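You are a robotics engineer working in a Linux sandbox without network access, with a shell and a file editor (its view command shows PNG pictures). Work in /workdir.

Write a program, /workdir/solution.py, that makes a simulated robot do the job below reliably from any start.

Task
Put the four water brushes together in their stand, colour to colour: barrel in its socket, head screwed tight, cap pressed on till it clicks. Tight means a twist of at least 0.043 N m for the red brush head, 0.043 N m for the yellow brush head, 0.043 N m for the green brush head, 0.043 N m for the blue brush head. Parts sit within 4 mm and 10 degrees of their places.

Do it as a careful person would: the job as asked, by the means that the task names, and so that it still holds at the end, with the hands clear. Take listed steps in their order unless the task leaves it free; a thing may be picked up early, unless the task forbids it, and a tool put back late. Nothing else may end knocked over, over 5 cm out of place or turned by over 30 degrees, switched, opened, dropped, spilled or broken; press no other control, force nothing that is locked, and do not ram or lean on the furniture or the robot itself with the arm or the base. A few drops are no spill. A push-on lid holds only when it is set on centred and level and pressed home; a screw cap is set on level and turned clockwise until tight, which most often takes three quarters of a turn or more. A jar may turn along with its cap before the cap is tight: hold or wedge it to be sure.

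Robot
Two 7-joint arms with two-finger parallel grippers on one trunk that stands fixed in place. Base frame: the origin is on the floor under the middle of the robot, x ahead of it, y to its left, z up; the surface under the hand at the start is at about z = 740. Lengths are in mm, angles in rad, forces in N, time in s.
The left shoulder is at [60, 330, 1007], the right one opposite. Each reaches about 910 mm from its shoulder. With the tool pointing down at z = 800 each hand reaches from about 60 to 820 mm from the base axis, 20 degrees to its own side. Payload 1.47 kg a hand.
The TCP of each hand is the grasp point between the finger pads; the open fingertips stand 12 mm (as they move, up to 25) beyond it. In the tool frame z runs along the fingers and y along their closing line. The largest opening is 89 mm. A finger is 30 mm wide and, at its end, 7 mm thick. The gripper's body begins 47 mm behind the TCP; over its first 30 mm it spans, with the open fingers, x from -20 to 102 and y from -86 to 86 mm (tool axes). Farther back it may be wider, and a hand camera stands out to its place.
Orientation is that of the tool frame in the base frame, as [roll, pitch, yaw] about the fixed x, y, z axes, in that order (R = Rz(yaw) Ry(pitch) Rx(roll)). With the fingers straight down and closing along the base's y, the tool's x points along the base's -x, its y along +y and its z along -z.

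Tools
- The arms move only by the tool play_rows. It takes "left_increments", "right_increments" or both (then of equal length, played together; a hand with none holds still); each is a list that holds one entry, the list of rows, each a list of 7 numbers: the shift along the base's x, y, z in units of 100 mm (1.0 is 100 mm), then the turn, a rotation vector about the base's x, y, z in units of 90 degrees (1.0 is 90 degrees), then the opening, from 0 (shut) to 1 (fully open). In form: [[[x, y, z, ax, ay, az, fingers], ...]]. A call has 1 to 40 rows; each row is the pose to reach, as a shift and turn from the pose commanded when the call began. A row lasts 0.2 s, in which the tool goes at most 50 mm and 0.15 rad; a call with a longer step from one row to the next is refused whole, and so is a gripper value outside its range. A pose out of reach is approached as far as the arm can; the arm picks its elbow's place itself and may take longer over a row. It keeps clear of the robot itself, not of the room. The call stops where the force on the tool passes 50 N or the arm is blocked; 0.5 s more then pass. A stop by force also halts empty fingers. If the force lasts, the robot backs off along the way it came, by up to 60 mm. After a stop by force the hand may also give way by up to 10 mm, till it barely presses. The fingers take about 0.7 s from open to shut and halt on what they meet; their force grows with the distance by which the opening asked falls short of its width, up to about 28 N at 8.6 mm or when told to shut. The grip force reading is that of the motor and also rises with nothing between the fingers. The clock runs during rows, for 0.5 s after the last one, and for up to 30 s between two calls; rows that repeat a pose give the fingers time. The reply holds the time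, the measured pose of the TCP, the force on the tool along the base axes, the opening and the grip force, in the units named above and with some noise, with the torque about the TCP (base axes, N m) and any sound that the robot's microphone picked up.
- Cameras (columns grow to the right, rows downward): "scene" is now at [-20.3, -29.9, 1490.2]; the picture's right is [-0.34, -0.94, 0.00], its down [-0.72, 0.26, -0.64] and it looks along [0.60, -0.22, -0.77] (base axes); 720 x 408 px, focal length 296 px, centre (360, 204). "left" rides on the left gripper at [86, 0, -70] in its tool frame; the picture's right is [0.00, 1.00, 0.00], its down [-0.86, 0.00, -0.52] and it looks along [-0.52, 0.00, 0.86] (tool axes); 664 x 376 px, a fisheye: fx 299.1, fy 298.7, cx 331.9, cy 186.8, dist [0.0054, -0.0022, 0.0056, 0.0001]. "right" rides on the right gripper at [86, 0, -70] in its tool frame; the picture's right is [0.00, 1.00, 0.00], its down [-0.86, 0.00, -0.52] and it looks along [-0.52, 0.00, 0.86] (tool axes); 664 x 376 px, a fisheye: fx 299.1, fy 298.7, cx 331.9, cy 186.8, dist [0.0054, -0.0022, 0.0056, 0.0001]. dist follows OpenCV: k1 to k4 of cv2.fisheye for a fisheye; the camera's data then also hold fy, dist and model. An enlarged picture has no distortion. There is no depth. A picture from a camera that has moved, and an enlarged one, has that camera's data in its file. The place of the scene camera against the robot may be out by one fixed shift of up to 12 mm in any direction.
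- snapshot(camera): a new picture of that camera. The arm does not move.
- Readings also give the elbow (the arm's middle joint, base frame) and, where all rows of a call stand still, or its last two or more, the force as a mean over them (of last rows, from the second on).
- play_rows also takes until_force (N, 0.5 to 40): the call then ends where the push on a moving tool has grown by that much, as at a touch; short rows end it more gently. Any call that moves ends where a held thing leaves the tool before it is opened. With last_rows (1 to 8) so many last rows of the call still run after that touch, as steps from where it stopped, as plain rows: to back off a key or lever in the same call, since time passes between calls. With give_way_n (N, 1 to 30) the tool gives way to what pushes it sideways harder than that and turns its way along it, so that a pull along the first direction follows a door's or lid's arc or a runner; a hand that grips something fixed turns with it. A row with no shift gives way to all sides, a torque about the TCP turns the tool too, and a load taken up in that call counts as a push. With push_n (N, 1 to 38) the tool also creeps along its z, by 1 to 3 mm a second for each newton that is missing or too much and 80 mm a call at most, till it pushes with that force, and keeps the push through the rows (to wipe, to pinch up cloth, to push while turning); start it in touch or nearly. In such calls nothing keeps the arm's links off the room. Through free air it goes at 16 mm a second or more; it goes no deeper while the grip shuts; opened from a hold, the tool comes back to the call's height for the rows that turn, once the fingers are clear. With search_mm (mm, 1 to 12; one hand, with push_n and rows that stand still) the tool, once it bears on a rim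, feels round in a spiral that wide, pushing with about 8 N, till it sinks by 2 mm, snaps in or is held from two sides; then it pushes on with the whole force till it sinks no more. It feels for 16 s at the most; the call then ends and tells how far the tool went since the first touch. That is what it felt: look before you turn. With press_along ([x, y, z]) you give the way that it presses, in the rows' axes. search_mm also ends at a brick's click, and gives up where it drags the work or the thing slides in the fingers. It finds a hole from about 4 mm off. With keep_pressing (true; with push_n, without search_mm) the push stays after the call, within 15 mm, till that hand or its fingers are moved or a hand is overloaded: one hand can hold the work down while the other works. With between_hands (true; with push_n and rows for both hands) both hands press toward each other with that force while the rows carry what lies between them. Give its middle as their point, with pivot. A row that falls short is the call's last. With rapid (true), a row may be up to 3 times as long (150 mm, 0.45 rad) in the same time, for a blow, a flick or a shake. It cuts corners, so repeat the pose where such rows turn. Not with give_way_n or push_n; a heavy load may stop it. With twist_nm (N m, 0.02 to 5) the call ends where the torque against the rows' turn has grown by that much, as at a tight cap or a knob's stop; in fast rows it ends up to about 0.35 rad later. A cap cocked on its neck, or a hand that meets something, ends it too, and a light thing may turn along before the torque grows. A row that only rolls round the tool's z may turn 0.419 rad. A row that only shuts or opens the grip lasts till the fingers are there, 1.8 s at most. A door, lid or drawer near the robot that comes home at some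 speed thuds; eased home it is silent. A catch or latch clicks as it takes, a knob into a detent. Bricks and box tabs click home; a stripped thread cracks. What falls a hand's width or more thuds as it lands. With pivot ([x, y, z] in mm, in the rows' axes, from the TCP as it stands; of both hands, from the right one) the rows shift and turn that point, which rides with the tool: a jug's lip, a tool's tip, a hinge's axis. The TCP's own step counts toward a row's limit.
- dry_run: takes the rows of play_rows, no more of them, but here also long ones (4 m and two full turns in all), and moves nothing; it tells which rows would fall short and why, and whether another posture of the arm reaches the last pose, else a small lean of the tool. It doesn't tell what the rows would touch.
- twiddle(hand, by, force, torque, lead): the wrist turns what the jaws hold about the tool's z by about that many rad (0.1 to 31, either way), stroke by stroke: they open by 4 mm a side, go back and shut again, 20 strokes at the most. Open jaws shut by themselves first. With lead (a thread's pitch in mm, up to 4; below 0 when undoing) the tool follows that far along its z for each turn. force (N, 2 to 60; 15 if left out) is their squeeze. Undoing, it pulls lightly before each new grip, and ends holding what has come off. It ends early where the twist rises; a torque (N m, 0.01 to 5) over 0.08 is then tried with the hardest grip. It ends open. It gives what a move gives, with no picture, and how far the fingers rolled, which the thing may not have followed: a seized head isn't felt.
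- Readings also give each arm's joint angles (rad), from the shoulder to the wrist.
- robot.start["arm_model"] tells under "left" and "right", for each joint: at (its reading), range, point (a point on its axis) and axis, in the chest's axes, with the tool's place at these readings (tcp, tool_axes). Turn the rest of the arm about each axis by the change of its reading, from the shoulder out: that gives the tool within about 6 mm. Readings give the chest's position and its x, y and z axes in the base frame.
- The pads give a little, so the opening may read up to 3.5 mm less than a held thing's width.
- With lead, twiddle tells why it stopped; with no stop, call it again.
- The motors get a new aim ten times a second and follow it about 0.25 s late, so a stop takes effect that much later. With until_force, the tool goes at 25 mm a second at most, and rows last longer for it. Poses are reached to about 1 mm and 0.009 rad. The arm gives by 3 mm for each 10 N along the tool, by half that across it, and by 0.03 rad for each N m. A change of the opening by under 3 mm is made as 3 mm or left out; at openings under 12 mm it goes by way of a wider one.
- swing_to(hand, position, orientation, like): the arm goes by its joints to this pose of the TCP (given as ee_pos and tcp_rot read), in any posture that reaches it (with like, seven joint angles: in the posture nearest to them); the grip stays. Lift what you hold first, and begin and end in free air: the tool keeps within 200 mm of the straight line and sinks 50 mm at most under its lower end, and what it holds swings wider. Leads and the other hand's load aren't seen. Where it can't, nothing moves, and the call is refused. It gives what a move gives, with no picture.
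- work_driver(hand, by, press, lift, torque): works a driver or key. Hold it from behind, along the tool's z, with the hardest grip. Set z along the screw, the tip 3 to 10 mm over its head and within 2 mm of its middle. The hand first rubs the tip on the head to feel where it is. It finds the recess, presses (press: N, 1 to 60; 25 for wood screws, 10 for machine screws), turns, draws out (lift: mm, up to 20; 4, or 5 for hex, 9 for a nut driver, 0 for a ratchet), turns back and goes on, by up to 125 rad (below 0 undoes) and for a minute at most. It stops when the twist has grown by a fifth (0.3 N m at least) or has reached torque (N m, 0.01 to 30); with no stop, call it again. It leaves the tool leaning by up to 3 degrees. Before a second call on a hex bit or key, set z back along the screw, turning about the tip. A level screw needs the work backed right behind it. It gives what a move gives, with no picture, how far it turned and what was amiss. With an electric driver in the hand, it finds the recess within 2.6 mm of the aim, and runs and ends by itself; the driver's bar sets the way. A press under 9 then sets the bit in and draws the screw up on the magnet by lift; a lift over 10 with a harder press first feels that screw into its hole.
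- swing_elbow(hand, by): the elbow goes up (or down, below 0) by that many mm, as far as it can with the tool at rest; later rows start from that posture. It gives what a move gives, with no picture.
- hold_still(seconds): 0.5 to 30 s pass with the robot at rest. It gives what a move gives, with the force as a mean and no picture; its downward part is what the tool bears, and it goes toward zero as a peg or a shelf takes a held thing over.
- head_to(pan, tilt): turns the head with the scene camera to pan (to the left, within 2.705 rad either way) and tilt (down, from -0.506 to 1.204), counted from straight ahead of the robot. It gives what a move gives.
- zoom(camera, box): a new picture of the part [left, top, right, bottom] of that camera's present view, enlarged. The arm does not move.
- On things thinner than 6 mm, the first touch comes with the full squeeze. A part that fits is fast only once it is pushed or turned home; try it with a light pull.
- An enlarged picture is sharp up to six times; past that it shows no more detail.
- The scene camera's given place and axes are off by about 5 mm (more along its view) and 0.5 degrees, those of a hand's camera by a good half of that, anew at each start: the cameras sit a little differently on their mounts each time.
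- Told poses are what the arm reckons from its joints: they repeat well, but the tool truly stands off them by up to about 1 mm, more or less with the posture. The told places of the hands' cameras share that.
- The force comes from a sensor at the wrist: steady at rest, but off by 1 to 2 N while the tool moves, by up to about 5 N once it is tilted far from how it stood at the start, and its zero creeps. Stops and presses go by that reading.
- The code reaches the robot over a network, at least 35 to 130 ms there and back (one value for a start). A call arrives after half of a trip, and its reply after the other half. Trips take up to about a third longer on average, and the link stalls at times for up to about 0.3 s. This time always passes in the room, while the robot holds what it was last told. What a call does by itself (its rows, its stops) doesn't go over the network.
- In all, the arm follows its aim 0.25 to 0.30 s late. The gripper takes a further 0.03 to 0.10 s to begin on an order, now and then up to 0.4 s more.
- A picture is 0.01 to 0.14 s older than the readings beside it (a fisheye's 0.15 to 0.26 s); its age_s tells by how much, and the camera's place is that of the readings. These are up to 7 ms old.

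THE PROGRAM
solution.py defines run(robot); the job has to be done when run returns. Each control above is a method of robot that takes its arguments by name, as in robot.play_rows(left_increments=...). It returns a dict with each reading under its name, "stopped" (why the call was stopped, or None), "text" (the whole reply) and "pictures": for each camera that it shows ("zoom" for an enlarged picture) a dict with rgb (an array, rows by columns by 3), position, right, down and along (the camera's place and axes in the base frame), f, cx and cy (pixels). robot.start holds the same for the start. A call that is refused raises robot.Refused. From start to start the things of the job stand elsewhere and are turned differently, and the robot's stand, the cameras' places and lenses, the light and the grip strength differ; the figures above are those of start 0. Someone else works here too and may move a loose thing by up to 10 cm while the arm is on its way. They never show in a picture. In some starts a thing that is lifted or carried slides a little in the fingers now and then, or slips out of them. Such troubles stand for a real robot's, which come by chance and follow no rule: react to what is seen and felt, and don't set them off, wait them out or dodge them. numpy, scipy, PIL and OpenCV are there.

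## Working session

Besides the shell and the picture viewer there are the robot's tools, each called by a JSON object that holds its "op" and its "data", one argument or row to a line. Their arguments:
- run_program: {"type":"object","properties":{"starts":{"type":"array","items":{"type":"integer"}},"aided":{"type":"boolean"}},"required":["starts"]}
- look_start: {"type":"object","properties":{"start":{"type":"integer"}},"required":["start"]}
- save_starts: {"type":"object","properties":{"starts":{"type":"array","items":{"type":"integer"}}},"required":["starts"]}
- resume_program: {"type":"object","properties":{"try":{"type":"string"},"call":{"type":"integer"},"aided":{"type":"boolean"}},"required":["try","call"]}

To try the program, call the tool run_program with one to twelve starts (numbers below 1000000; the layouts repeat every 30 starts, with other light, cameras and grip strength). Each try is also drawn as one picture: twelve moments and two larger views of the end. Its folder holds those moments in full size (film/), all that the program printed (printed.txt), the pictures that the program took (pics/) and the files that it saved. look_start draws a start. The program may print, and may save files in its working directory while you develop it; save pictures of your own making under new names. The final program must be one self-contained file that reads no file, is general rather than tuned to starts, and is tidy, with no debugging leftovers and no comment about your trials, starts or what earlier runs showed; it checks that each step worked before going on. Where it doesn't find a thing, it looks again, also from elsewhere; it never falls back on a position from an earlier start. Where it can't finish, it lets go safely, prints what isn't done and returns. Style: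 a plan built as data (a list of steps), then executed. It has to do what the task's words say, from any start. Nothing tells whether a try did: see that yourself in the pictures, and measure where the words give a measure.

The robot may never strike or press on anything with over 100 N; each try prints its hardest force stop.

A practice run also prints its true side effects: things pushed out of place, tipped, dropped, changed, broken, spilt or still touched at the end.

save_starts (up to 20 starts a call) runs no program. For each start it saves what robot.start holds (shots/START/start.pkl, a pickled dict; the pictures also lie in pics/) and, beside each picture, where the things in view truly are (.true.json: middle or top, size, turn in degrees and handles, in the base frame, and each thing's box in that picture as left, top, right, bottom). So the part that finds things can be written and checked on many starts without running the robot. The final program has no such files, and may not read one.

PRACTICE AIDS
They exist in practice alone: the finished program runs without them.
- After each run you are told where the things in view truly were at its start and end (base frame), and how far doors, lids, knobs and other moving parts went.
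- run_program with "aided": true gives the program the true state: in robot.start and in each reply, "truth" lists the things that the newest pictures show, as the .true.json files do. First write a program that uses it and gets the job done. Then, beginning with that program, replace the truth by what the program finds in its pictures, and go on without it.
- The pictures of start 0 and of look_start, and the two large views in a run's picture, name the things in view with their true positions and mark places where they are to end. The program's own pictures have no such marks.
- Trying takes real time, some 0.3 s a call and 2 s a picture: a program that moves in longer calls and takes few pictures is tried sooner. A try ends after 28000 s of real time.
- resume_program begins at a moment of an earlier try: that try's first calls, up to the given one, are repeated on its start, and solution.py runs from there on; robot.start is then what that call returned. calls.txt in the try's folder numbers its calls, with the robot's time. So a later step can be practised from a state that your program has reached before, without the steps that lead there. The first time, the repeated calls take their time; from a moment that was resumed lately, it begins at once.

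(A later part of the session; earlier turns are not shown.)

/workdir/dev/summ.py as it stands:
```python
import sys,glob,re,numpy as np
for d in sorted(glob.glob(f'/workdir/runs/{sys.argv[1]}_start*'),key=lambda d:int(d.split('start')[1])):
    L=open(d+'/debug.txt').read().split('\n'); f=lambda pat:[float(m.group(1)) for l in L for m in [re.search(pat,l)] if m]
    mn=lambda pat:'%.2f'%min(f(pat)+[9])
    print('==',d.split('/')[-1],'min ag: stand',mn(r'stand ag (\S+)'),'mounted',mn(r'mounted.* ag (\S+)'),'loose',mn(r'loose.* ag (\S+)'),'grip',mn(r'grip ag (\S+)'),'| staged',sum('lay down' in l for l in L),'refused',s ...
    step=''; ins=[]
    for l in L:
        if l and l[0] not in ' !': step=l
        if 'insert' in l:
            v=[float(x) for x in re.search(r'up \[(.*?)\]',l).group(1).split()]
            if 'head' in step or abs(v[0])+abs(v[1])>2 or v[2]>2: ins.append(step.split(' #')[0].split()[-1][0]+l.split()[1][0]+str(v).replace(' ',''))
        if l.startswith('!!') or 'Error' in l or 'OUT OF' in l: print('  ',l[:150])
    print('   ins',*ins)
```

```bash
cd /workdir; python3 dev/summ.py 036 | grep -v '!!' | cut -c1-230; for s in 17 18 21 23 8; do grep -B9 "barrel would not go on" runs/036_start$s/debug.txt | head -20 | grep -v "took\|loose" | cut -c1-150; echo; done; grep -H -B3 NUDGE runs/036*/debug.txt | grep "NUDGE\|feel" | sed 's/runs.036_start//; s/.debug.txt//' | cut -c1-150
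```

```text
== 036_start8 min ag: stand 0.38 mounted 0.49 loose 0.54 grip 0.27 | staged 12 refused 2 tw [18.78, 18.9, 18.9, 18.8] ['end calls 1043 pics 197 wall 1191.78 cpu 176.03']
   ins br[12.3,0.0,34.1] hr[-0.1,0.4,0.2] hr[0.5,-0.7,0.8] hr[1.6,0.0,1.9] hr[0.9,0.1,2.4]
== 036_start10 min ag: stand 0.56 mounted 0.52 loose 0.82 grip 0.27 | staged 5 refused 3 tw [18.78, 18.78, 18.5, 18.71] ['end calls 663 pics 134 wall 736.91 cpu 66.19']
   ins hl[-0.9,0.0,1.7] hr[-0.7,0.4,2.3] hr[-1.3,-0.5,2.2] hr[-2.0,0.1,1.2]
== 036_start17 min ag: stand 0.33 mounted 0.63 loose 0.81 grip 0.27 | staged 12 refused 2 tw [18.8, 18.8, 18.9] ['end calls 1566 pics 233 wall 1431.74 cpu 182.60']
   ins br[2.5,-0.1,1.7] br[2.7,-0.9,0.6] bl[12.2,0.2,34.0] bl[11.6,-0.1,33.8] bl[12.3,0.5,34.0] hl[0.6,-0.5,0.6] hr[-0.2,0.7,0.7] hr[-1.2,0.7,2.2] bl[12.0,0.5,34.1] bl[12.4,0.4,34.2] bl[12.1,0.3,33.9] bl[12.2,0.2,34.4]
== 036_start18 min ag: stand 0.51 mounted 0.52 loose 0.73 grip 0.32 | staged 6 refused 1 tw [18.8, 18.84, 18.92, 18.89] ['end calls 977 pics 168 wall 1016.93 cpu 126.35']
   ins br[-2.2,-0.9,7.4] br[11.7,0.5,34.2] br[12.1,-0.6,33.5] br[-2.4,0.0,0.7] hr[0.3,-0.4,0.9] hl[0.3,-0.4,2.2] hr[-0.1,-0.0,2.1] hr[-0.2,-0.5,2.4]
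== 036_start19 min ag: stand 0.46 mounted 0.52 loose 0.71 grip 0.25 | staged 5 refused 0 tw [18.8, 18.8, 18.78, 18.71] ['end calls 709 pics 142 wall 793.80 cpu 77.24']
   ins bl[1.9,0.6,1.4] hr[0.2,-0.4,0.3] hr[-2.9,-0.2,2.2] hr[-0.1,-0.8,0.8] hr[0.3,-0.1,0.2]
== 036_start20 min ag: stand 0.45 mounted 0.48 loose 0.78 grip 0.31 | staged 4 refused 3 tw [18.92, 18.82, 18.84, 18.71] ['end calls 667 pics 130 wall 704.83 cpu 55.58']
   ins hl[2.4,-0.2,0.3] hr[-0.1,-0.1,0.8] hr[-0.2,-0.3,0.7] hl[3.0,-0.2,2.0]
== 036_start21 min ag: stand 0.49 mounted 0.16 loose 0.82 grip 0.16 | staged 14 refused 2 tw [18.78, 18.9, 18.78, 18.71] ['end calls 1447 pics 227 wall 1434.12 cpu 169.01']
   ins bl[12.0,0.9,34.2] bl[11.7,-0.1,33.7] bl[12.4,0.3,3.9] bl[11.3,0.3,34.5] hl[0.4,-0.3,0.3] hr[0.5,-0.0,0.2] hl[-0.7,0.3,0.0] hr[0.4,0.2,-0.4] cr[-2.8,-0.6,1.4]
== 036_start22 min ag: stand 0.52 mounted 0.49 loose 0.76 grip 0.32 | staged 8 refused 0 tw [18.82, 18.92, 18.92, 18.84] ['end calls 711 pics 142 wall 889.22 cpu 123.72']
   ins bl[-0.3,-0.2,2.9] hr[-0.5,0.2,0.2] hr[0.5,-0.2,0.3] hr[0.0,-0.2,1.0] hr[0.2,-0.3,2.4]
== 036_start23 min ag: stand 0.50 mounted 0.03 loose 0.80 grip 0.32 | staged 7 refused 0 tw [18.78, 18.78, 18.78, 18.78] ['end calls 897 pics 171 wall 985.72 cpu 136.63']
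   ins br[12.0,0.9,34.1] hr[0.2,0.5,0.8] hr[-2.1,0.1,0.8] hl[1.6,0.9,1.9] hr[0.7,-0.3,2.5]
== 036_start24 min ag: stand 0.46 mounted 0.54 loose 0.75 grip 0.28 | staged 6 refused 0 tw [18.78, 18.78, 18.89, 18.78] ['end calls 693 pics 134 wall 745.02 cpu 60.12']
   ins br[-0.4,-0.0,3.2] br[2.7,-0.3,0.9] hr[0.0,-0.1,0.7] hl[1.5,0.6,2.3] hl[0.0,-0.5,2.0] hr[-0.2,-0.2,0.3]
== 036_start25 min ag: stand 0.37 mounted 0.25 loose 0.51 grip 0.27 | staged 3 refused 0 tw [18.8, 18.9, 18.8] ['end calls 788 pics 192 wall 931.51 cpu 193.61']
   ins hl[-0.8,0.7,0.5] hl[0.4,-0.2,2.0] hr[-3.1,0.1,2.0]
== 036_start26 min ag: stand 0.51 mounted 0.52 loose 0.87 grip 0.29 | staged 8 refused 2 tw [18.78, 18.78, 18.78, 18.78] ['end calls 786 pics 148 wall 837.33 cpu 83.89']
   ins bl[2.2,0.2,1.2] hl[0.4,-0.3,1.3] hl[0.9,-0.6,0.8] hr[-3.4,0.7,1.5] hl[0.3,0.4,0.7]
  pick blue barrel left (35, 0, 0, 0, 0) m4.5 cost 2.3 M cpu 0.52
  stand ag 0.79 seen 0.88 moved [ 0.1 -0.4  0.2] err [2.1 0.3]
  grip ag 0.75 0.96 base moved [-0.5  6.4 -0.8] turn [5.  0.4 0. ] err [1.5 1.2 0.2] tilt 5/0
  stand ag 0.79 seen 0.43 moved [1.5 0.5 0.7] err [3.6 0.8]
  grip ag 0.91 0.93 base moved [-0.4 -0.2 -0. ] turn [-0.1  0.1 -0. ] err [ 1.8  0.3 -0.4] tilt 0/5
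  stand ag 0.78 seen 0.43 moved [-0.9 -0.   1.1] err [2.8 0.8]
  insert left angle 0 cost 0.00 back/side/up [12.2  0.2 34. ] F [ 1.7  0.  -0.9] w 20.00
!! stand the blue barrel: the blue barrel would not go on #277
--
  pick blue barrel left (35, 0, 0, 0, 0) m4.5 cost 2.1 M cpu 0.25
  stand ag 0.80 seen 0.87 moved [2.7 0.2 0.1] err [1.7 0. ]
  grip ag 0.75 0.92 base moved [-0.6  6.4  0.8] turn [ 5.8  0.4 -0. ] err [ 0.2  0.4 -0.5] tilt 6/0
  stand ag 0.81 seen 0.43 moved [1.8 0.9 1. ] err [3.5 0.9]
  grip ag 0.93 0.94 base moved [ 0.4  0.  -0.2] turn [ 0.  -0.5 -0. ] err [0.5 0.1 0. ] tilt 1/6
  stand ag 0.82 seen 0.43 moved [-0.5  0.   1.3] err [3.1 0.9]
  insert left angle 0 cost 0.00 back/side/up [11.6 -0.1 33.8] F [ 1.6  0.1 -0.9] w 20.00

  pick green barrel right (35, 0, 0, 0, 0) m4.5 cost 1.9 M cpu 0.47
  stand ag 0.79 seen 0.84 moved [ 1.4  0.4 -0.4] err [0.4 0.3]
  grip ag 0.75 0.89 base moved [ 0.3  5.9 -1.9] turn [ 5.8 -0.1  0. ] err [-0.9 -0.1 -2.7] tilt 6/1
  stand ag 0.75 seen 0.67 moved [-1.6 -0.6 -0.3] err [-1.2 -0.3]
  grip ag 0.91 0.96 base moved [ 0.1 -0.1 -0.5] turn [-0.1  0.1  0. ] err [-1.1 -0.1 -2.3] tilt 0/6
  stand ag 0.73 seen 0.69 moved [ 0.  -0.1 -0.4] err [-1.2 -0.4]
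  insert right angle 0 cost 0.00 back/side/up [11.7  0.5 34.2] F [-0.4 -0.5 -0.5] w 20.00
!! stand the green barrel: the green barrel would not go on #221
--
  pick green barrel right (35, 0, 0, 0, 0) m4.5 cost 2.7 M cpu 1.00
  stand ag 0.81 seen 0.84 moved [ 0.   0.3 -0.4] err [0.7 0.8]
  grip ag 0.71 0.83 base moved [ 0.5  7.3 -0.6] turn [ 7.6 -0.2  0. ] err [-1.7 -0.1 -3.5] tilt 8/1
  stand ag 0.75 seen 0.63 moved [-1.9 -0.5  0.2] err [-1.2  0.3]
  grip ag 0.91 0.95 base moved [-0.1  0.   0.1] turn [-0.   0.2  0. ] err [-2.   0.2 -2.5] tilt 0/8
  stand ag 0.73 seen 0.65 moved [ 0.3 -0.1 -0. ] err [-0.9  0.3]
  insert right angle 0 cost 0.00 back/side/up [12.1 -0.6 33.5] F [-0.9 -0.4 -1.4] w 20.00

  pick yellow barrel left (35, 0, 0, 0, 0) m4.5 cost 1.9 M cpu 0.32
  stand ag 0.90 seen 0.85 moved [-0.9  0.3 -0.4] err [0.4 0.7]
  grip ag 0.75 0.94 base moved [-0.4  7.4 -1.2] turn [ 6.9  0.2 -0. ] err [-0.5 -0.1 -0.8] tilt 7/3
  stand ag 0.85 seen 0.85 moved [ 1.1 -0.3  0.8] err [1.5 0.4]
  grip ag 0.98 0.98 base moved [ 0.3 -0.1 -0.4] turn [-0.1 -0.3  0. ] err [ 0.1 -0.  -1.1] tilt 0/5
  stand ag 0.83 seen 0.85 moved [-0.4  0.1  0.4] err [1.2 0.5]
  insert left angle 0 cost 0.00 back/side/up [12.   0.9 34.2] F [-0.2 -0.2 -0.4] w 20.00
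!! stand the yellow barrel: the yellow barrel would not go on #223
--
  pick yellow barrel left (35, 0, 0, 0, 0) m4.5 cost 1.9 M cpu 0.33
  stand ag 0.90 seen 0.85 moved [ 1.  -0.5  0. ] err [1.  1.2]
  grip ag 0.62 0.92 base moved [-0.6  8.1 -1.5] turn [8.1 0.4 0. ] err [-0.8  0.7 -1.8] tilt 8/2
  stand ag 0.85 seen 0.85 moved [ 0.4 -0.8  0.8] err [1.4 0.4]
  grip ag 0.96 0.98 base moved [0.3 0.2 0.1] turn [ 0.1 -0.4  0. ] err [-0.7  0.2 -1.1] tilt 0/6
  stand ag 0.85 seen 0.85 moved [0.1 0.1 0.8] err [1.4 0.5]
  insert left angle 0 cost 0.00 back/side/up [11.7 -0.1 33.7] F [-0.4 -0.1  0.2] w 20.00

  pick blue barrel right (35, 0, 0, 0, 1) m4.5 cost 1.7 M cpu 0.30
  stand ag 0.76 seen 0.75 moved [ 1.1  3.2 -0.4] err [2.1 4.4]
  grip ag 0.47 0.80 base moved [-1.2 11.  -1.1] turn [14.1  1.1  0. ] err [-3.9 -0.2 -2.9] tilt 14/5
  stand ag 0.74 seen 0.39 moved [ 0.4 -3.6 -0.8] err [2.5 0.8]
  grip ag 0.80 0.84 base moved [ 0.1 -0.1  0.1] turn [-0.1 -0.1  0. ] err [-4.5 -0.1 -1.7] tilt 0/10
  stand ag 0.73 seen 0.36 moved [-1.2 -0.  -0.4] err [1.4 0.8]
  insert right angle 180 cost 0.00 back/side/up [12.   0.9 34.1] F [-0.5  0.   0.2] w 20.00
!! stand the blue barrel: the blue barrel would not go on #253

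  pick blue barrel right (35, 0, 0, 0, 0) m4.5 cost 0.8 M cpu 0.22
  stand ag 0.80 seen 0.89 moved [ 0.4 -2.7 -0.8] err [-0.1 -2.4]
  grip ag 0.40 0.56 base moved [ 1.5 11.6 -3.4] turn [13.9 -1.5 -0.1] err [-1.3 -4.1 -5.9] tilt 14/3
  stand ag 0.80 seen 0.43 moved [-0.5  2.  -1.5] err [-0.6 -0.4]
  grip ag 0.75 0.74 base moved [-0.2 -0.1  0.1] turn [-0.   0.5  0. ] err [-0.7 -4.9 -4.7] tilt 1/11
  stand ag 0.73 seen 0.43 moved [-0.3  0.3 -1.6] err [-0.8 -0.1]
  insert right angle 0 cost 0.00 back/side/up [12.3  0.  34.1] F [ 0.3  0.  -0.5] w 20.00
!! stand the blue barrel: the blue barrel would not go on #343

10-   feel stop [ 759.1 -198.1  780.3] [0.1 0.4 0.1]
10:  NUDGE red head True [-12.4   0.9   0.3] #172 err [ 0.5 -1.9 -1.5] tilt 102/93
17:  NUDGE green head False [0. 0. 0.] #720 err [0.3 0.7 1. ] tilt 100/103
17:  NUDGE green head False [0. 0. 0.] #728 err [-0.  -0.3  0.4] tilt 103/103
18:  NUDGE blue cap False [0. 0. 0.] #894 err [ 0.7 -0.1 -5.7] tilt 91/90
19:  NUDGE blue head False [0. 0. 0.] #462 err [-1.   0.9 -0.5] tilt 102/103
21-   feel stop [685.1 162.  782.5] [-0.5  0.1  0.5]
21:  NUDGE red cap True [ 6.   8.1 -0.6] #1182 err [-2.  -8.7 -0.5] tilt 90/90
22-   feel stop [ 766.1 -183.8  780.5] [-0.9 -0.2  0.8]
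22:  NUDGE red head True [-12.1  -3.3   0. ] #233 err [-0.4  0.7 -1.4] tilt 102/93
22-   feel stop [755.9  57.3 779.7] [0.  1.9 1.3]
22:  NUDGE blue head True [-13.1  -3.1   0.5] #438 err [-1.6 -0.6 -1.2] tilt 101/94
25:  NUDGE red head False [0. 0. 0.] #161 err [1.8 0.8 0.3] tilt 93/93
25:  NUDGE red head False [0. 0. 0.] #186 err [ 1.3  0.8 -1.1] tilt 100/93
25:  NUDGE red head False [0. 0. 0.] #211 err [ 1.6 -1.3 -5. ] tilt 92/93
25:  NUDGE red head False [0. 0. 0.] #648 err [ 0.4 -1.2 -5.6] tilt 92/93
25:  NUDGE red head False [0. 0. 0.] #670 err [ 1.1  0.8 -5.6] tilt 92/93
25:  NUDGE red head False [0. 0. 0.] #692 err [ 1.3  1.3 -7.1] tilt 97/93
25:  NUDGE red head False [0. 0. 0.] #714 err [ 1.3  0.7 -6.2] tilt 100/93
25:  NUDGE red head False [0. 0. 0.] #734 err [-0.   0.3 -0.8] tilt 99/93
25:  NUDGE red head False [0. 0. 0.] #743 err [-1.   0.4  1.1] tilt 89/93
25:  NUDGE red head False [0. 0. 0.] #765 err [ 2.5  0.6 -4.3] tilt 85/93
8:  NUDGE red head False [0. 0. 0.] #400 err [-4.2  0.3  2. ] tilt 87/93
8:  NUDGE red head False [0. 0. 0.] #407 err [-2.4 -0.3  0.4] tilt 93/93
```

```bash
cd /workdir && wc -l src/*.py && cat src/a_math.py src/b_view.py src/c_fit.py
```

```text
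  277 src/a_math.py
  102 src/b_view.py
  151 src/c_fit.py
  282 src/d_bench.py
  245 src/e_arm.py
  245 src/f_plan.py
  393 src/g_job.py
 1695 total
"""Assemble four water brushes in their stand: barrels, then heads, then caps.

The hand cameras find the parts by colour and measure them by their outlines.
Every grasp, placing and arm path is checked against a model of the table built
from the same pictures.  Lengths are in mm, angles in rad, forces in N.
"""
import itertools
from collections import Counter, namedtuple

import cv2
import numpy as np
from numpy.linalg import inv
from scipy.spatial.transform import Rotation

X, Y, UP = np.eye(3)
TABLE = 740.0
COLOURS = ("red", "yellow", "green", "blue")


class Trouble(Exception):
    """A step did not work out; it may be tried again."""


# ------------------------------------------------------------------ geometry

def norm(v):
    return np.linalg.norm(v, axis=-1)


def unit(v):
    return v / (norm(v)[..., None] + 1e-12)


def heading(angle):
    return np.array([np.cos(angle), np.sin(angle), 0.0])


def pose(place=(0, 0, 0), axes=np.eye(3)):
    matrix = np.eye(4)
    matrix[:3, :3], matrix[:3, 3] = axes, place
    return matrix


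def frame(z, x):
    """Right-handed axes with the given z, and x as near as it can be to the given x."""
    z = unit(np.asarray(z, float))
    y = np.cross(z, x)
    y = unit(y if norm(y) > 1e-6 else np.cross(z, np.roll(x, 1)))
    return np.column_stack([np.cross(y, z), y, z])


def shifted(matrix, by):
    return pose(by) @ matrix


def apply(matrix, points):
    """Points of a frame (or of each in a stack of frames) in the frame around it."""
    points = np.asarray(points, float)
    place = matrix[..., :3, 3] if points.ndim == 1 else matrix[..., None, :3, 3]
    return points @ np.swapaxes(matrix[..., :3, :3], -1, -2) + place


def turn(vector):
    return Rotation.from_rotvec(vector).as_matrix()


def turn_between(start, end):
    return Rotation.from_matrix(end[..., :3, :3] @ np.swapaxes(start[..., :3, :3], -1, -2)).as_rotvec()


def sweep(poses):
    """Poses close together along the straight ways between the given ones."""
    steps = [poses[0]]
    for start, end in zip(poses, poses[1:]):
        shift, spin = end[:3, 3] - start[:3, 3], turn_between(start, end)
        shares = np.linspace(0, 1, 2 + int(max(norm(shift) / 6, norm(spin) / 0.06)))[1:]
        steps += [pose(start[:3, 3] + shift * share, turn(spin * share) @ start[:3, :3]) for share in shares]
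    return np.array(steps)


def spun(matrix, angle):
    return matrix @ pose(axes=about(2, angle))


def angle_between(a, b):
    return np.arccos(np.clip(np.sum(unit(a) * unit(b), axis=-1), -1, 1))


def about(axis, angle):
    """Rotation matrices about the x, y or z axis (0, 1, 2) for an array of angles."""
    i, j = (axis + 1) % 3, (axis + 2) % 3
    matrix = np.zeros(np.shape(angle) + (3, 3))
    matrix[..., axis, axis] = 1
    matrix[..., i, i] = matrix[..., j, j] = np.cos(angle)
    matrix[..., j, i] = np.sin(angle)
    matrix[..., i, j] = -np.sin(angle)
    return matrix


def roll_pitch_yaw(matrix):
    yaw = np.arctan2(matrix[1, 0], matrix[0, 0])
    rest = about(2, -yaw) @ matrix[:3, :3]
    return [float(np.arctan2(-rest[1, 2], rest[1, 1])), float(np.arctan2(-rest[2, 0], rest[0, 0])), float(yaw)]


Block = namedtuple("Block", "pose half radius")  # a box, grown all round by a radius


def block(within, middle, half, radius=0.0):
    return Block(within @ pose(middle), np.array(half, float), radius)


def distance(points, blocks, far=45.0):
    """How far each point is from the nearest block (below 0 inside), up to `far`."""
    flat = points.reshape(-1, 3)
    nearest = np.full(len(flat), far)
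    low, high = flat.min(0), flat.max(0)
    for matrix, half, radius in blocks:
        middle, extent = matrix[:3, 3], np.abs(matrix[:3, :3]) @ half + radius + far
        if np.any(middle - extent > high) or np.any(middle + extent < low):
            continue
        near = np.flatnonzero(np.abs(flat[:, 2] - middle[2]) < extent[2])
        for axis in (1, 0):
            near = near[np.abs(flat[near, axis] - middle[axis]) < extent[axis]]
        beyond = np.abs((flat[near] - middle) @ matrix[:3, :3]) - half
        gap = norm(np.maximum(beyond, 0)) + np.minimum(beyond.max(1), 0) - radius
        nearest[near] = np.minimum(nearest[near], gap)
    return nearest.reshape(points.shape[:-1])


def hidden(points, eye, blocks):
    """Which points lie in a block or behind it."""
    covered = np.zeros(points.shape[:-1], bool)
    for matrix, half, radius in blocks:
        start, way = (eye - matrix[:3, 3]) @ matrix[:3, :3], (points - eye) @ matrix[:3, :3] + 1e-9
        enter, leave = 0.0, 1.0
        for axis in range(3):
            middle, spread = -start[axis] / way[..., axis], (half[axis] + radius) / np.abs(way[..., axis])
            enter, leave = np.maximum(enter, middle - spread), np.minimum(leave, middle + spread)
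        covered |= enter < leave
    return covered


def clearance(middles, radii, blocks):
    """Room round each ball, up to 40 mm; the balls run along the last axis but one."""
    room = np.empty(middles.shape[:-1])
    for group in (radii < 16, radii >= 16):
        if group.any():
            room[..., group] = distance(middles[..., group, :], blocks, radii[group].max() + 40) - radii[group]
    return np.minimum(room, 40)


def room_along(poses, balls, blocks):
    """The least room round balls (x, y, z, radius) that ride on a frame through some poses."""
    return clearance(apply(sweep(poses), balls[:, :3]), balls[:, 3], blocks).min()


# ---------------------------------------------------------------- kinematics

SHOULDER = {"left": np.array([60.0, 330.0, 1007.0]), "right": np.array([60.0, -330.0, 1007.0])}
SIGNS = {"left": np.array([-1.0, 1, -1, 1, -1, 1, -1]), "right": np.ones(7)}
LOW = np.array([-3.054, -2.024, -3.054, 0.42, -3.054, -1.658, -3.054])
HIGH = np.array([3.054, 2.059, 3.054, 3.159, 3.054, 3.106, 3.054])
REST = np.array([-0.25, -0.85, 0.25, 2.3, 0.0, 1.5, 0.0])
LEVERS = np.array([600, 600, 400, 500, 280, 280, 110])
UPPER_ARM, FOREARM, WRIST = np.array([[52.5, 0, 293], [-77.5, 0, 342.5], [-76, 0, 247]])
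FULL_OPENING = 88.8
CAMERA = pose([86, 0, -70], frame([-0.517, 0, 0.856], Y))

# Balls (x, y, z, radius) that cover links 2 to 6 of the right arm; the left is its mirror image.
LINK_BALLS = [np.array(balls, float) for balls in (
    [(0, 80, 0, 58), (0, 75, 65, 52), (0, 25, 130, 50), (0, 0, 190, 50)],
    [(-45, 0, -50, 50), (-45, 35, -30, 45), (0, 0, 0, 54), (0, -50, 0, 50)],
    [(0, -95, 0, 48), (-40, -100, 35, 40), (-77, -90, 75, 44), (-77, -45, 75, 46), (-77, 10, 55, 48),
     (-77, 0, 135, 46), (-77, 0, 185, 46)],
    [(0, -15, -120, 40), (0, -60, -65, 32), (0, -62, 0, 42)],
    [(0, -5, 0, 46), (0, 25, 0, 44), (-76, 0, -10, 46), (-76, 0, 45, 44), (-76, 0, 95, 44)])]
LINK_RADII = np.concatenate(LINK_BALLS)[:, 3] + 10


def fingertip(opening):
    """How far the fingertips stand beyond the TCP."""
    return np.sqrt(55 ** 2 - (opening / 2 - 8.9) ** 2) - 30


def hand_balls(opening):
    """Balls that cover the gripper and its camera, in the tool frame, with a little to spare."""
    tip, face = fingertip(opening), opening / 2
    side = [(x, face + 3.5, tip - 3.5, 4.2) for x in np.linspace(-12.5, 12.5, 6)]
    side += [(x, face + 3.5, tip - back, 4.2) for x in (-12.5, 12.5) for back in (9, 15, 22, 30, 38)]
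    side += [(x, face + 8.5, tip - back, 6.5) for x in (-3.5, 3.5) for back in (15, 24, 33)]
    knuckle = np.linspace([face + 11.5, tip - 46], [face * 0.75 + 49, tip - 77], 5)
    side += [(x, y, z, 10.5) for x in (-6, 6) for y, z in knuckle]
    side += [(x, y, -62, 18) for x in (-8, 16) for y in (14, 41)] + [(4, 30, -88, 31), (0, 14, -130, 44)]
    middle = [(-44, 0, -96, 23), (-44, 0, -114, 23), (94, 0, -86, 30), (93, 0, -72, 17), (58, 0, -105, 20)]
    return np.concatenate([side, np.array(side) * [1, -1, 1, 1], middle])


def links(side, q):
    """Axes and origins of links 2 to 6, and the tool's pose, for a stack of postures."""
    upper = about(2, q[:, 0]) @ about(1, q[:, 1])
    rolled = upper @ about(2, q[:, 2])
    fore = rolled @ about(1, q[:, 3])
    twisted = fore @ about(2, q[:, 4])
    hand = twisted @ about(1, q[:, 5])
    shoulder = np.tile(SHOULDER[side], (len(q), 1))
    elbow = shoulder + rolled @ UPPER_ARM
    wrist = elbow + fore @ FOREARM
    tool = np.tile(np.eye(4), (len(q), 1, 1))
    tool[:, :3, :3], tool[:, :3, 3] = hand @ about(2, q[:, 6] + np.pi), wrist + hand @ WRIST
    return (upper, rolled, fore, twisted, hand), (shoulder, elbow, elbow, wrist, wrist), tool


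def tool_pose(side, q):
    return links(side, np.atleast_2d(q))[2].reshape(q.shape[:-1] + (4, 4))


def arm_balls(side, q, in_hand=np.zeros((0, 4))):
    """Middles and radii of the balls on the links, then of those given in the tool frame."""
    axes, origins, tool = links(side, q)
    mirror = [1, SIGNS[side][0], 1]
    middles = [(balls[:, :3] * mirror) @ np.swapaxes(link, 1, 2) + origin[:, None]
               for balls, link, origin in zip(LINK_BALLS, axes, origins)]
    return np.concatenate(middles + [apply(tool, in_hand[:, :3])], 1), np.r_[LINK_RADII, in_hand[:, 3]]


def postures(side, target, count=90):
    """Postures that reach a tool pose, in closed form, for many angles of the last joint."""
    last = np.linspace(-2.8, 2.8, count)
    hand = target[:3, :3] @ about(2, -last - np.pi)
    to_wrist = target[:3, 3] - hand @ WRIST - SHOULDER[side]
    way, wrist_axis = unit(to_wrist), hand[:, :, 1]
    a, b = norm(UPPER_ARM), norm(FOREARM)
    found = []
    with np.errstate(invalid="ignore", divide="ignore"):
        bend = np.arccos((norm(to_wrist) ** 2 - a * a - b * b) / (2 * a * b)) + angle_between(UPPER_ARM, FOREARM)
        in_arm = UPPER_ARM + about(1, bend) @ FOREARM
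        slant = np.arctan2(in_arm[:, 0], in_arm[:, 2])
        along = np.sum(way * wrist_axis, 1)
        across = wrist_axis - along[:, None] * way
        swivel = np.arccos(-along / norm(across) / np.tan(bend - slant))[:, None]
        for branch, flip in itertools.product((1, -1), repeat=2):
            out = np.cos(swivel) * unit(across) + branch * np.sin(swivel) * np.cross(way, unit(across))
            y = np.cross(way, out)
            z = np.cos(slant)[:, None] * way - np.sin(slant)[:, None] * out
            x = np.cross(y, z)
            fore = np.stack([x, y, z], -1) @ about(1, bend)
            local = np.swapaxes(fore, 1, 2) @ hand
            twist = np.arctan2(-local[:, 0, 1], local[:, 1, 1])
            nod = np.arctan2(-local[:, 2, 0], local[:, 2, 2])
            found.append(np.column_stack([np.arctan2(flip * z[:, 1], flip * z[:, 0]), flip * np.arccos(z[:, 2]),
                                          np.arctan2(flip * y[:, 2], -flip * x[:, 2]), bend, twist, nod, last]))
    found = np.concatenate(found)
    return found[joint_room(found) > 0.16]


def joint_room(q):
    return np.minimum(q - LOW, HIGH - q).min(-1)


def follow(side, q, target):
    """Where postures end when the tool goes straight to a near pose with least joint motion (nan if it can't)."""
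    for _ in range(6):
        (upper, rolled, fore, twisted, hand), (shoulder, elbow, _, wrist, _), tool = links(side, np.nan_to_num(q))
        tcp = tool[:, :3, 3]
        axes = np.stack([np.tile(UP, (len(q), 1)), upper[..., 1], upper[..., 2], rolled[..., 1], fore[..., 2],
                         twisted[..., 1], hand[..., 2]], 1)
        arms = tcp[:, None] - np.stack([shoulder] * 3 + [elbow, wrist, wrist, tcp], 1)
        rates = np.concatenate([np.cross(axes, arms) / 300, axes], 2)
        error = np.column_stack([(target[:3, 3] - tcp) / 300, turn_between(tool, target)])
        step = (rates @ np.linalg.solve(np.swapaxes(rates, 1, 2) @ rates + 1e-4 * np.eye(6), error[..., None]))[..., 0]
        q = q + step / np.maximum(1, np.abs(step).max(1, keepdims=True) / 0.3)
    return np.where(norm(error)[:, None] < 0.004, q, np.nan)


def joint_line(start, end):
    return np.linspace(start, end, 2 + int(norm((end - start) * LEVERS) / 12))


# ------------------------------------------------------------------ pictures

WOOD = np.array([200.0, 173.0, 137.0])  # the table's colour after balancing


def ramp(value, low, high):
    return np.clip((value - low) / (high - low), 0, 1)


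def tints(rgb):
    """How much warmer (redder) and paler (bluer) than the table balanced colours are."""
    red, green, blue = np.moveaxis(rgb / WOOD + 0.02, -1, 0)
    return np.log(red / green), np.log(blue / green)


def likeness(rgb, look):
    """How much balanced colours look like a part's colour or a kind of surface, from 0 to 1."""
    red, green, blue = np.moveaxis(rgb, -1, 0) + 8
    if look == "red":
        return ramp(1 - (green + 1.5 * np.abs(green - blue)) / red, 0.1, 0.36)
    if look == "yellow":
        return ramp(1 - blue / green, 0.3, 0.55) * ramp(green / red, 0.62, 0.72) * ramp(green / red, 1.2, 1.05)
    if look == "green":
        return ramp(1 - np.maximum(red, blue) / green, 0.03, 0.3)
    if look == "blue":
        return ramp(1 - np.maximum(red, green) / blue, 0.12, 0.45)
    if look == "dark":
        return ramp(rgb.max(-1), 115, 60)
    warm, pale = tints(rgb)
    if look == "white":
        return ramp(pale, 0.04, 0.16) * ramp(pale, 0.5, 0.38) * ramp(np.abs(warm + 0.1), 0.2, 0.12) * ramp(red, 50, 70)
    if look == "board":
        return ramp(warm, 0.05, 0.13) * ramp(warm, 0.5, 0.4) * ramp(np.abs(pale + 0.08), 0.3, 0.2) * ramp(red, 45, 60)
    return ramp(np.abs(warm), 0.1, 0.06) * ramp(pale, 0.09, 0.05) * ramp(pale, -0.2, -0.14) * ramp(red, 55, 75)


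class View:
    """A picture with its camera's place and lens."""

    def __init__(self, picture, gains=1.0, offset=(0, 0, 0), screens=()):
        self.rgb, self.gains = cv2.GaussianBlur(picture["rgb"], (0, 0), 0.6), gains
        self.screens = list(screens)  # blocks that stand in the view
        self.axes = frame(picture["along"], picture["right"])
        self.eye = picture["position"] + self.axes @ offset
        self.focal = np.array([picture["f"], picture.get("fy", picture["f"])])
        self.centre = np.array([picture["cx"], picture["cy"]]) - 0.5
        self.bend = picture["dist"] if picture.get("model") == "fisheye" else None

    def pixels(self, points):
        """Columns and rows of points; far outside the picture for those that the lens can't see."""
        local = (points - self.eye) @ self.axes
        aside, ahead = np.hypot(local[..., 0], local[..., 1]) + 1e-9, local[..., 2]
        angle = np.arctan2(aside, ahead)
        if self.bend is None:
            radius = aside / np.maximum(ahead, 1e-3)
        else:
            radius = angle * np.polyval([*self.bend[::-1], 1], angle ** 2)
        return np.where(angle[..., None] < 1.05, self.centre + self.focal * local[..., :2] * (radius / aside)[..., None], -1e3)

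    def shows(self, points, screens=()):
        pixels = self.pixels(points)
        inside = np.all((pixels > 2) & (pixels < np.array(self.rgb.shape[1::-1]) - 3), -1)
        inside[inside] = ~hidden(points[inside], self.eye, [*self.screens, *screens])
        return inside

    def colours(self, points):
        """Balanced colours seen at points (at least a row of them); black outside the picture."""
        pixels = self.pixels(points).astype(np.float32)
        seen = cv2.remap(self.rgb, pixels.reshape(-1, *pixels.shape[-2:]), None, cv2.INTER_LINEAR)
        return (seen * np.float32(self.gains)).reshape(points.shape)

    def grain(self, point):
        """The size of a pixel at a point."""
        return norm(point - self.eye) / self.focal[0]


def grid(xs, ys, z):
    return np.stack(np.meshgrid(xs, ys, [z], indexing="ij"), -1)[:, :, 0].astype(float)


def colour_gains(view):
    """Gains that give the bare table its standard colour; most of what lies before the robot is table."""
    points = grid(np.arange(280, 680, 5), np.arange(-470, 120, 5), TABLE)
    seen = view.colours(points)[view.shows(points)]
    seen = seen[seen.max(1) > 0.6 * np.median(seen.max(1))] + 1
    ratios = np.log(seen / seen[:, 1:2])
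    usual = np.median(ratios, 0)
    for width in (0.15, 0.08, 0.05):
        like = norm(ratios - usual) < width
        usual = np.median(ratios[like], 0)
    return WOOD / np.exp(usual) / np.percentile(seen[like, 1], 65)


def side_wall(view):
    """Where the table ends on the robot's right: the wall there is paler than the wood."""
    ys = np.arange(-380.0, -780.0, -1.0)
    colours = view.colours(grid(np.arange(300, 700, 3), ys, TABLE))
    pale = np.ma.median(np.ma.masked_where(colours.max(-1) < 50, tints(colours)[1]), 0).filled(0)
    steps = np.convolve(pale, np.r_[np.ones(30), -np.ones(30)] / 30, "valid")
    return ys[np.argmax(steps) + 30] if steps.max() > 0.04 else ys[-1]


# ------------------------------------------------------------------ outlines

Piece = namedtuple("Piece", "look corners")  # a convex solid of one look; with no look it only hides edges
Fit = namedtuple("Fit", "pose agreement seen")  # shares of the outline that match, and that are in view


def solid(*sections):
    """Corners of a solid along z from its sections: (z, radius, straight half length in x, the same in y)."""
    around = np.array([heading(angle) for angle in np.radians(np.arange(3.75, 360, 7.5))])
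    return np.concatenate([around * radius + np.sign(around) * [*(straight or (0, 0)), 0] + z * UP
                           for z, radius, *straight in sections])


def outline(corners, eye, count):
    """Points spread along the outline of a convex solid as an eye sees it, and their outward normals."""
    local = (corners - eye) @ frame(corners.mean(0) - eye, X)
    flat = local[:, :2] / local[:, 2:]
    ring = cv2.convexHull(flat.astype(np.float32) * 1000, returnPoints=False)[:, 0]
    ring = np.r_[ring, ring[0]]
    along = np.r_[0, np.cumsum(norm(np.diff(flat[ring], axis=0)) + 1e-12)]
    places = np.interp((np.arange(count) + 0.5) / count * along[-1], along, np.arange(len(ring)))
    edge = places.astype(int)
    start, way = corners[ring[edge]], corners[ring[edge + 1]] - corners[ring[edge]]
    points = start + way * (places - edge)[:, None]
    return points, unit(np.cross(way, points - eye))


def edges(view, look, points, normals, reach):
    """How far along each normal the look ends, and whether it clearly does so within reach."""
    grain = view.grain(points[0])
    reach = max(reach, 2.5 * grain)
    step, wide = max(grain * 0.7, reach / 12), 5
    count = int(reach / step) + wide
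    colours = view.colours(points[:, None] + normals[:, None] * (np.arange(-count, count) + 0.5)[:, None] * step)
    sums = np.pad(np.cumsum(likeness(colours, look), 1), ((0, 0), (1, 0)))
    falls = (2 * sums[:, wide:-wide] - sums[:, :-2 * wide] - sums[:, 2 * wide:]) / wide
    start = np.argmax(falls - np.linspace(-0.3, 0.3, falls.shape[1]) ** 2, 1)
    window = np.take_along_axis(colours, (start[:, None] + np.arange(2 * wide))[..., None], 1)
    inner, outer = window[:, :2].mean(1), window[:, -2:].mean(1)
    change = outer - inner
    if look in COLOURS:  # shading on the part must not count
        change -= 0.9 * unit(inner) * np.sum(change * unit(inner), 1, keepdims=True)
    share = np.einsum("nkc,nc->nk", outer[:, None] - window, change) / (np.sum(change * (outer - inner), 1) + 1)[:, None]
    return (start - count + np.clip(share, 0, 1).sum(1)) * step, falls[np.arange(len(points)), start] > 0.4


def misses(pieces, matrix, view, reach, screens):
    """For each point of a shape's outlines: its place and normal, the way to the edge, the trust in that, if it shows."""
    table = []
    for look, corners in (piece for piece in pieces if piece.look):
        points, normals = outline(apply(matrix, corners), view.eye, int(np.ptp(corners, axis=0).max() * 1.2) + 16)
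        shown = view.shows(points + normals * 1.5, screens)
        for other in pieces:
            if other.corners is not corners:
                shown &= ~within_outline(points + normals * 0.7, apply(matrix, other.corners), view.eye)
        offsets, found = edges(view, look, points, normals, reach)
        table.append((points, normals, offsets, (found & shown) * (0.4 if look == "white" else 1.0), shown))
    return [np.concatenate(column) for column in zip(*table)]


def fit(pieces, start, views, slack, reach=5.0, screens=(), doubt=0.7):
    """Move a shape till its outlines lie on the edges in the views.

    `slack` tells how far it may shift along, and turn about, the axes that it starts with;
    `doubt` how far the view of it may be shifted in each picture.  All edges may also lie a little in or out.
    """
    matrix, axes = start, start[:3, :3]
    pivot = np.concatenate([piece.corners for piece in pieces if piece.look]).mean(0)
    stiffness = 1 / np.square([*slack, *np.repeat(doubt * np.ones(len(views)), 2), 0.1])
    moved = np.zeros(len(stiffness))
    for reach in np.maximum(reach * np.array([1, 0.8, 0.5, 0.3, 0.2, 0.1]), 0.9):
        middle, table = apply(matrix, pivot), []
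        for index, view in enumerate(views):
            sideways, own = frame(middle - view.eye, X)[:, :2], slice(6 + 2 * index, 8 + 2 * index)
            seen_at = shifted(matrix, sideways @ moved[own])
            points, normals, offsets, trust, shown = misses(pieces, seen_at, view, reach, screens)
            rates = np.zeros((len(points), len(moved)))
            rates[:, :3], rates[:, 3:6] = normals @ axes, np.cross(points - middle, normals) @ axes
            rates[:, own], rates[:, -1] = normals @ sideways, 1
            table.append((rates, offsets - moved[-1], trust, shown, view.grain(points)))
        rates, offsets, trust, shown, grain = map(np.concatenate, zip(*table))
        left = offsets
        for spread in np.maximum(reach * np.array([[1], [0.5], [0.3], [0.2]]), 0.6 * grain):
            weighted = rates.T * trust / (1 + (left / spread) ** 2) ** 2 / (0.5 + grain) ** 2
            change = np.linalg.solve(weighted @ rates + np.diag(stiffness), weighted @ offsets - stiffness * moved)
            left = offsets - rates @ change
        moved += change
        matrix = pose(middle + axes @ change[:3], turn(axes @ change[3:6])) @ pose(-middle) @ matrix
    matched = np.sum((trust > 0) * np.exp(-(left / (0.3 + grain)) ** 2))
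    return Fit(matrix, matched / max(shown.sum(), 20), shown.mean())


def best_fit(fits):
    return max(fits, key=lambda found: found.agreement * found.seen ** 0.5)


def within_outline(points, corners, eye):
    """Which points an eye sees in line with a convex solid."""
    rim, normals = outline(corners, eye, 24)
    return ((points - eye) @ normals.T).max(1) < 0


def finger_pieces(opening):
    """The ends of both fingers in the tool frame: a pad on a slightly larger plate."""
    flat = pose([0, 0, fingertip(opening) - 18], frame(-Y, X))
    layers = (0, 11.5, 13.9), (2.5, 12.4, 14.6), (6.8, 12.4, 14.6)
    return [Piece("dark", apply(flat, solid(*((side * (opening / 2 + out), 3.4, x, y) for out, x, y in layers))))
            for side in (1, -1)]


class Vote:
    """How far several views agree that each cell of a box has a given look."""

    def __init__(self, views, low, high, step, screens=()):
        self.low, self.step = np.array(low, float), step
        self.cells = np.stack(np.meshgrid(*(np.arange(a, b + 0.1, step) for a, b in zip(low, high)), indexing="ij"), -1)
        sheet = self.cells.reshape(len(self.cells), -1, 3)
        shown = np.array([view.shows(sheet, screens) for view in views])
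        self.colours = np.concatenate([view.colours(sheet)[mask] for view, mask in zip(views, shown)])
        self.shown = shown.reshape((-1,) + self.cells.shape[:-1])
        self.votes = {}

    def each(self, look):
        votes = np.zeros(self.shown.shape, np.float32)
        votes[self.shown] = likeness(self.colours, look)
        return votes

    def of(self, look):
        if look not in self.votes:
            self.votes[look] = self.each(look).sum(0) / np.maximum(self.shown.sum(0), 1.25)
        return self.votes[look]

    def ranked(self, centres, axes, probes, least):
        """Unlike poses, the best first, at which the probes (look, weight, points) meet their looks."""
        centres = centres[::1 + len(centres) // 4000]
        score = np.zeros((len(centres), len(axes)))
        shape = np.array(self.cells.shape[:-1])
        base = np.round((centres - self.low) / self.step).astype(int)
        for look, weight, points in probes:
            votes = self.of(look)
            for point in points:
                index = base[:, None] + np.round(axes @ point / self.step).astype(int)
                score += votes.flat[np.ravel_multi_index(np.moveaxis(index, -1, 0), shape, "clip")] * weight / len(points)
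        score -= 0.15 * (np.abs(axes[:, 2, 2]) - np.abs(axes[:, 2, 2]).min())  # things rather lie than stand
        while score.size and score.max() > least:
            centre, way = np.unravel_index(np.argmax(score), score.shape)
            yield pose(centres[centre], axes[way])
            alike = np.sum(axes * axes[way], (1, 2)) > 2.4
            score[np.ix_(norm(centres - centres[centre]) < 12, alike)] = -np.inf
```

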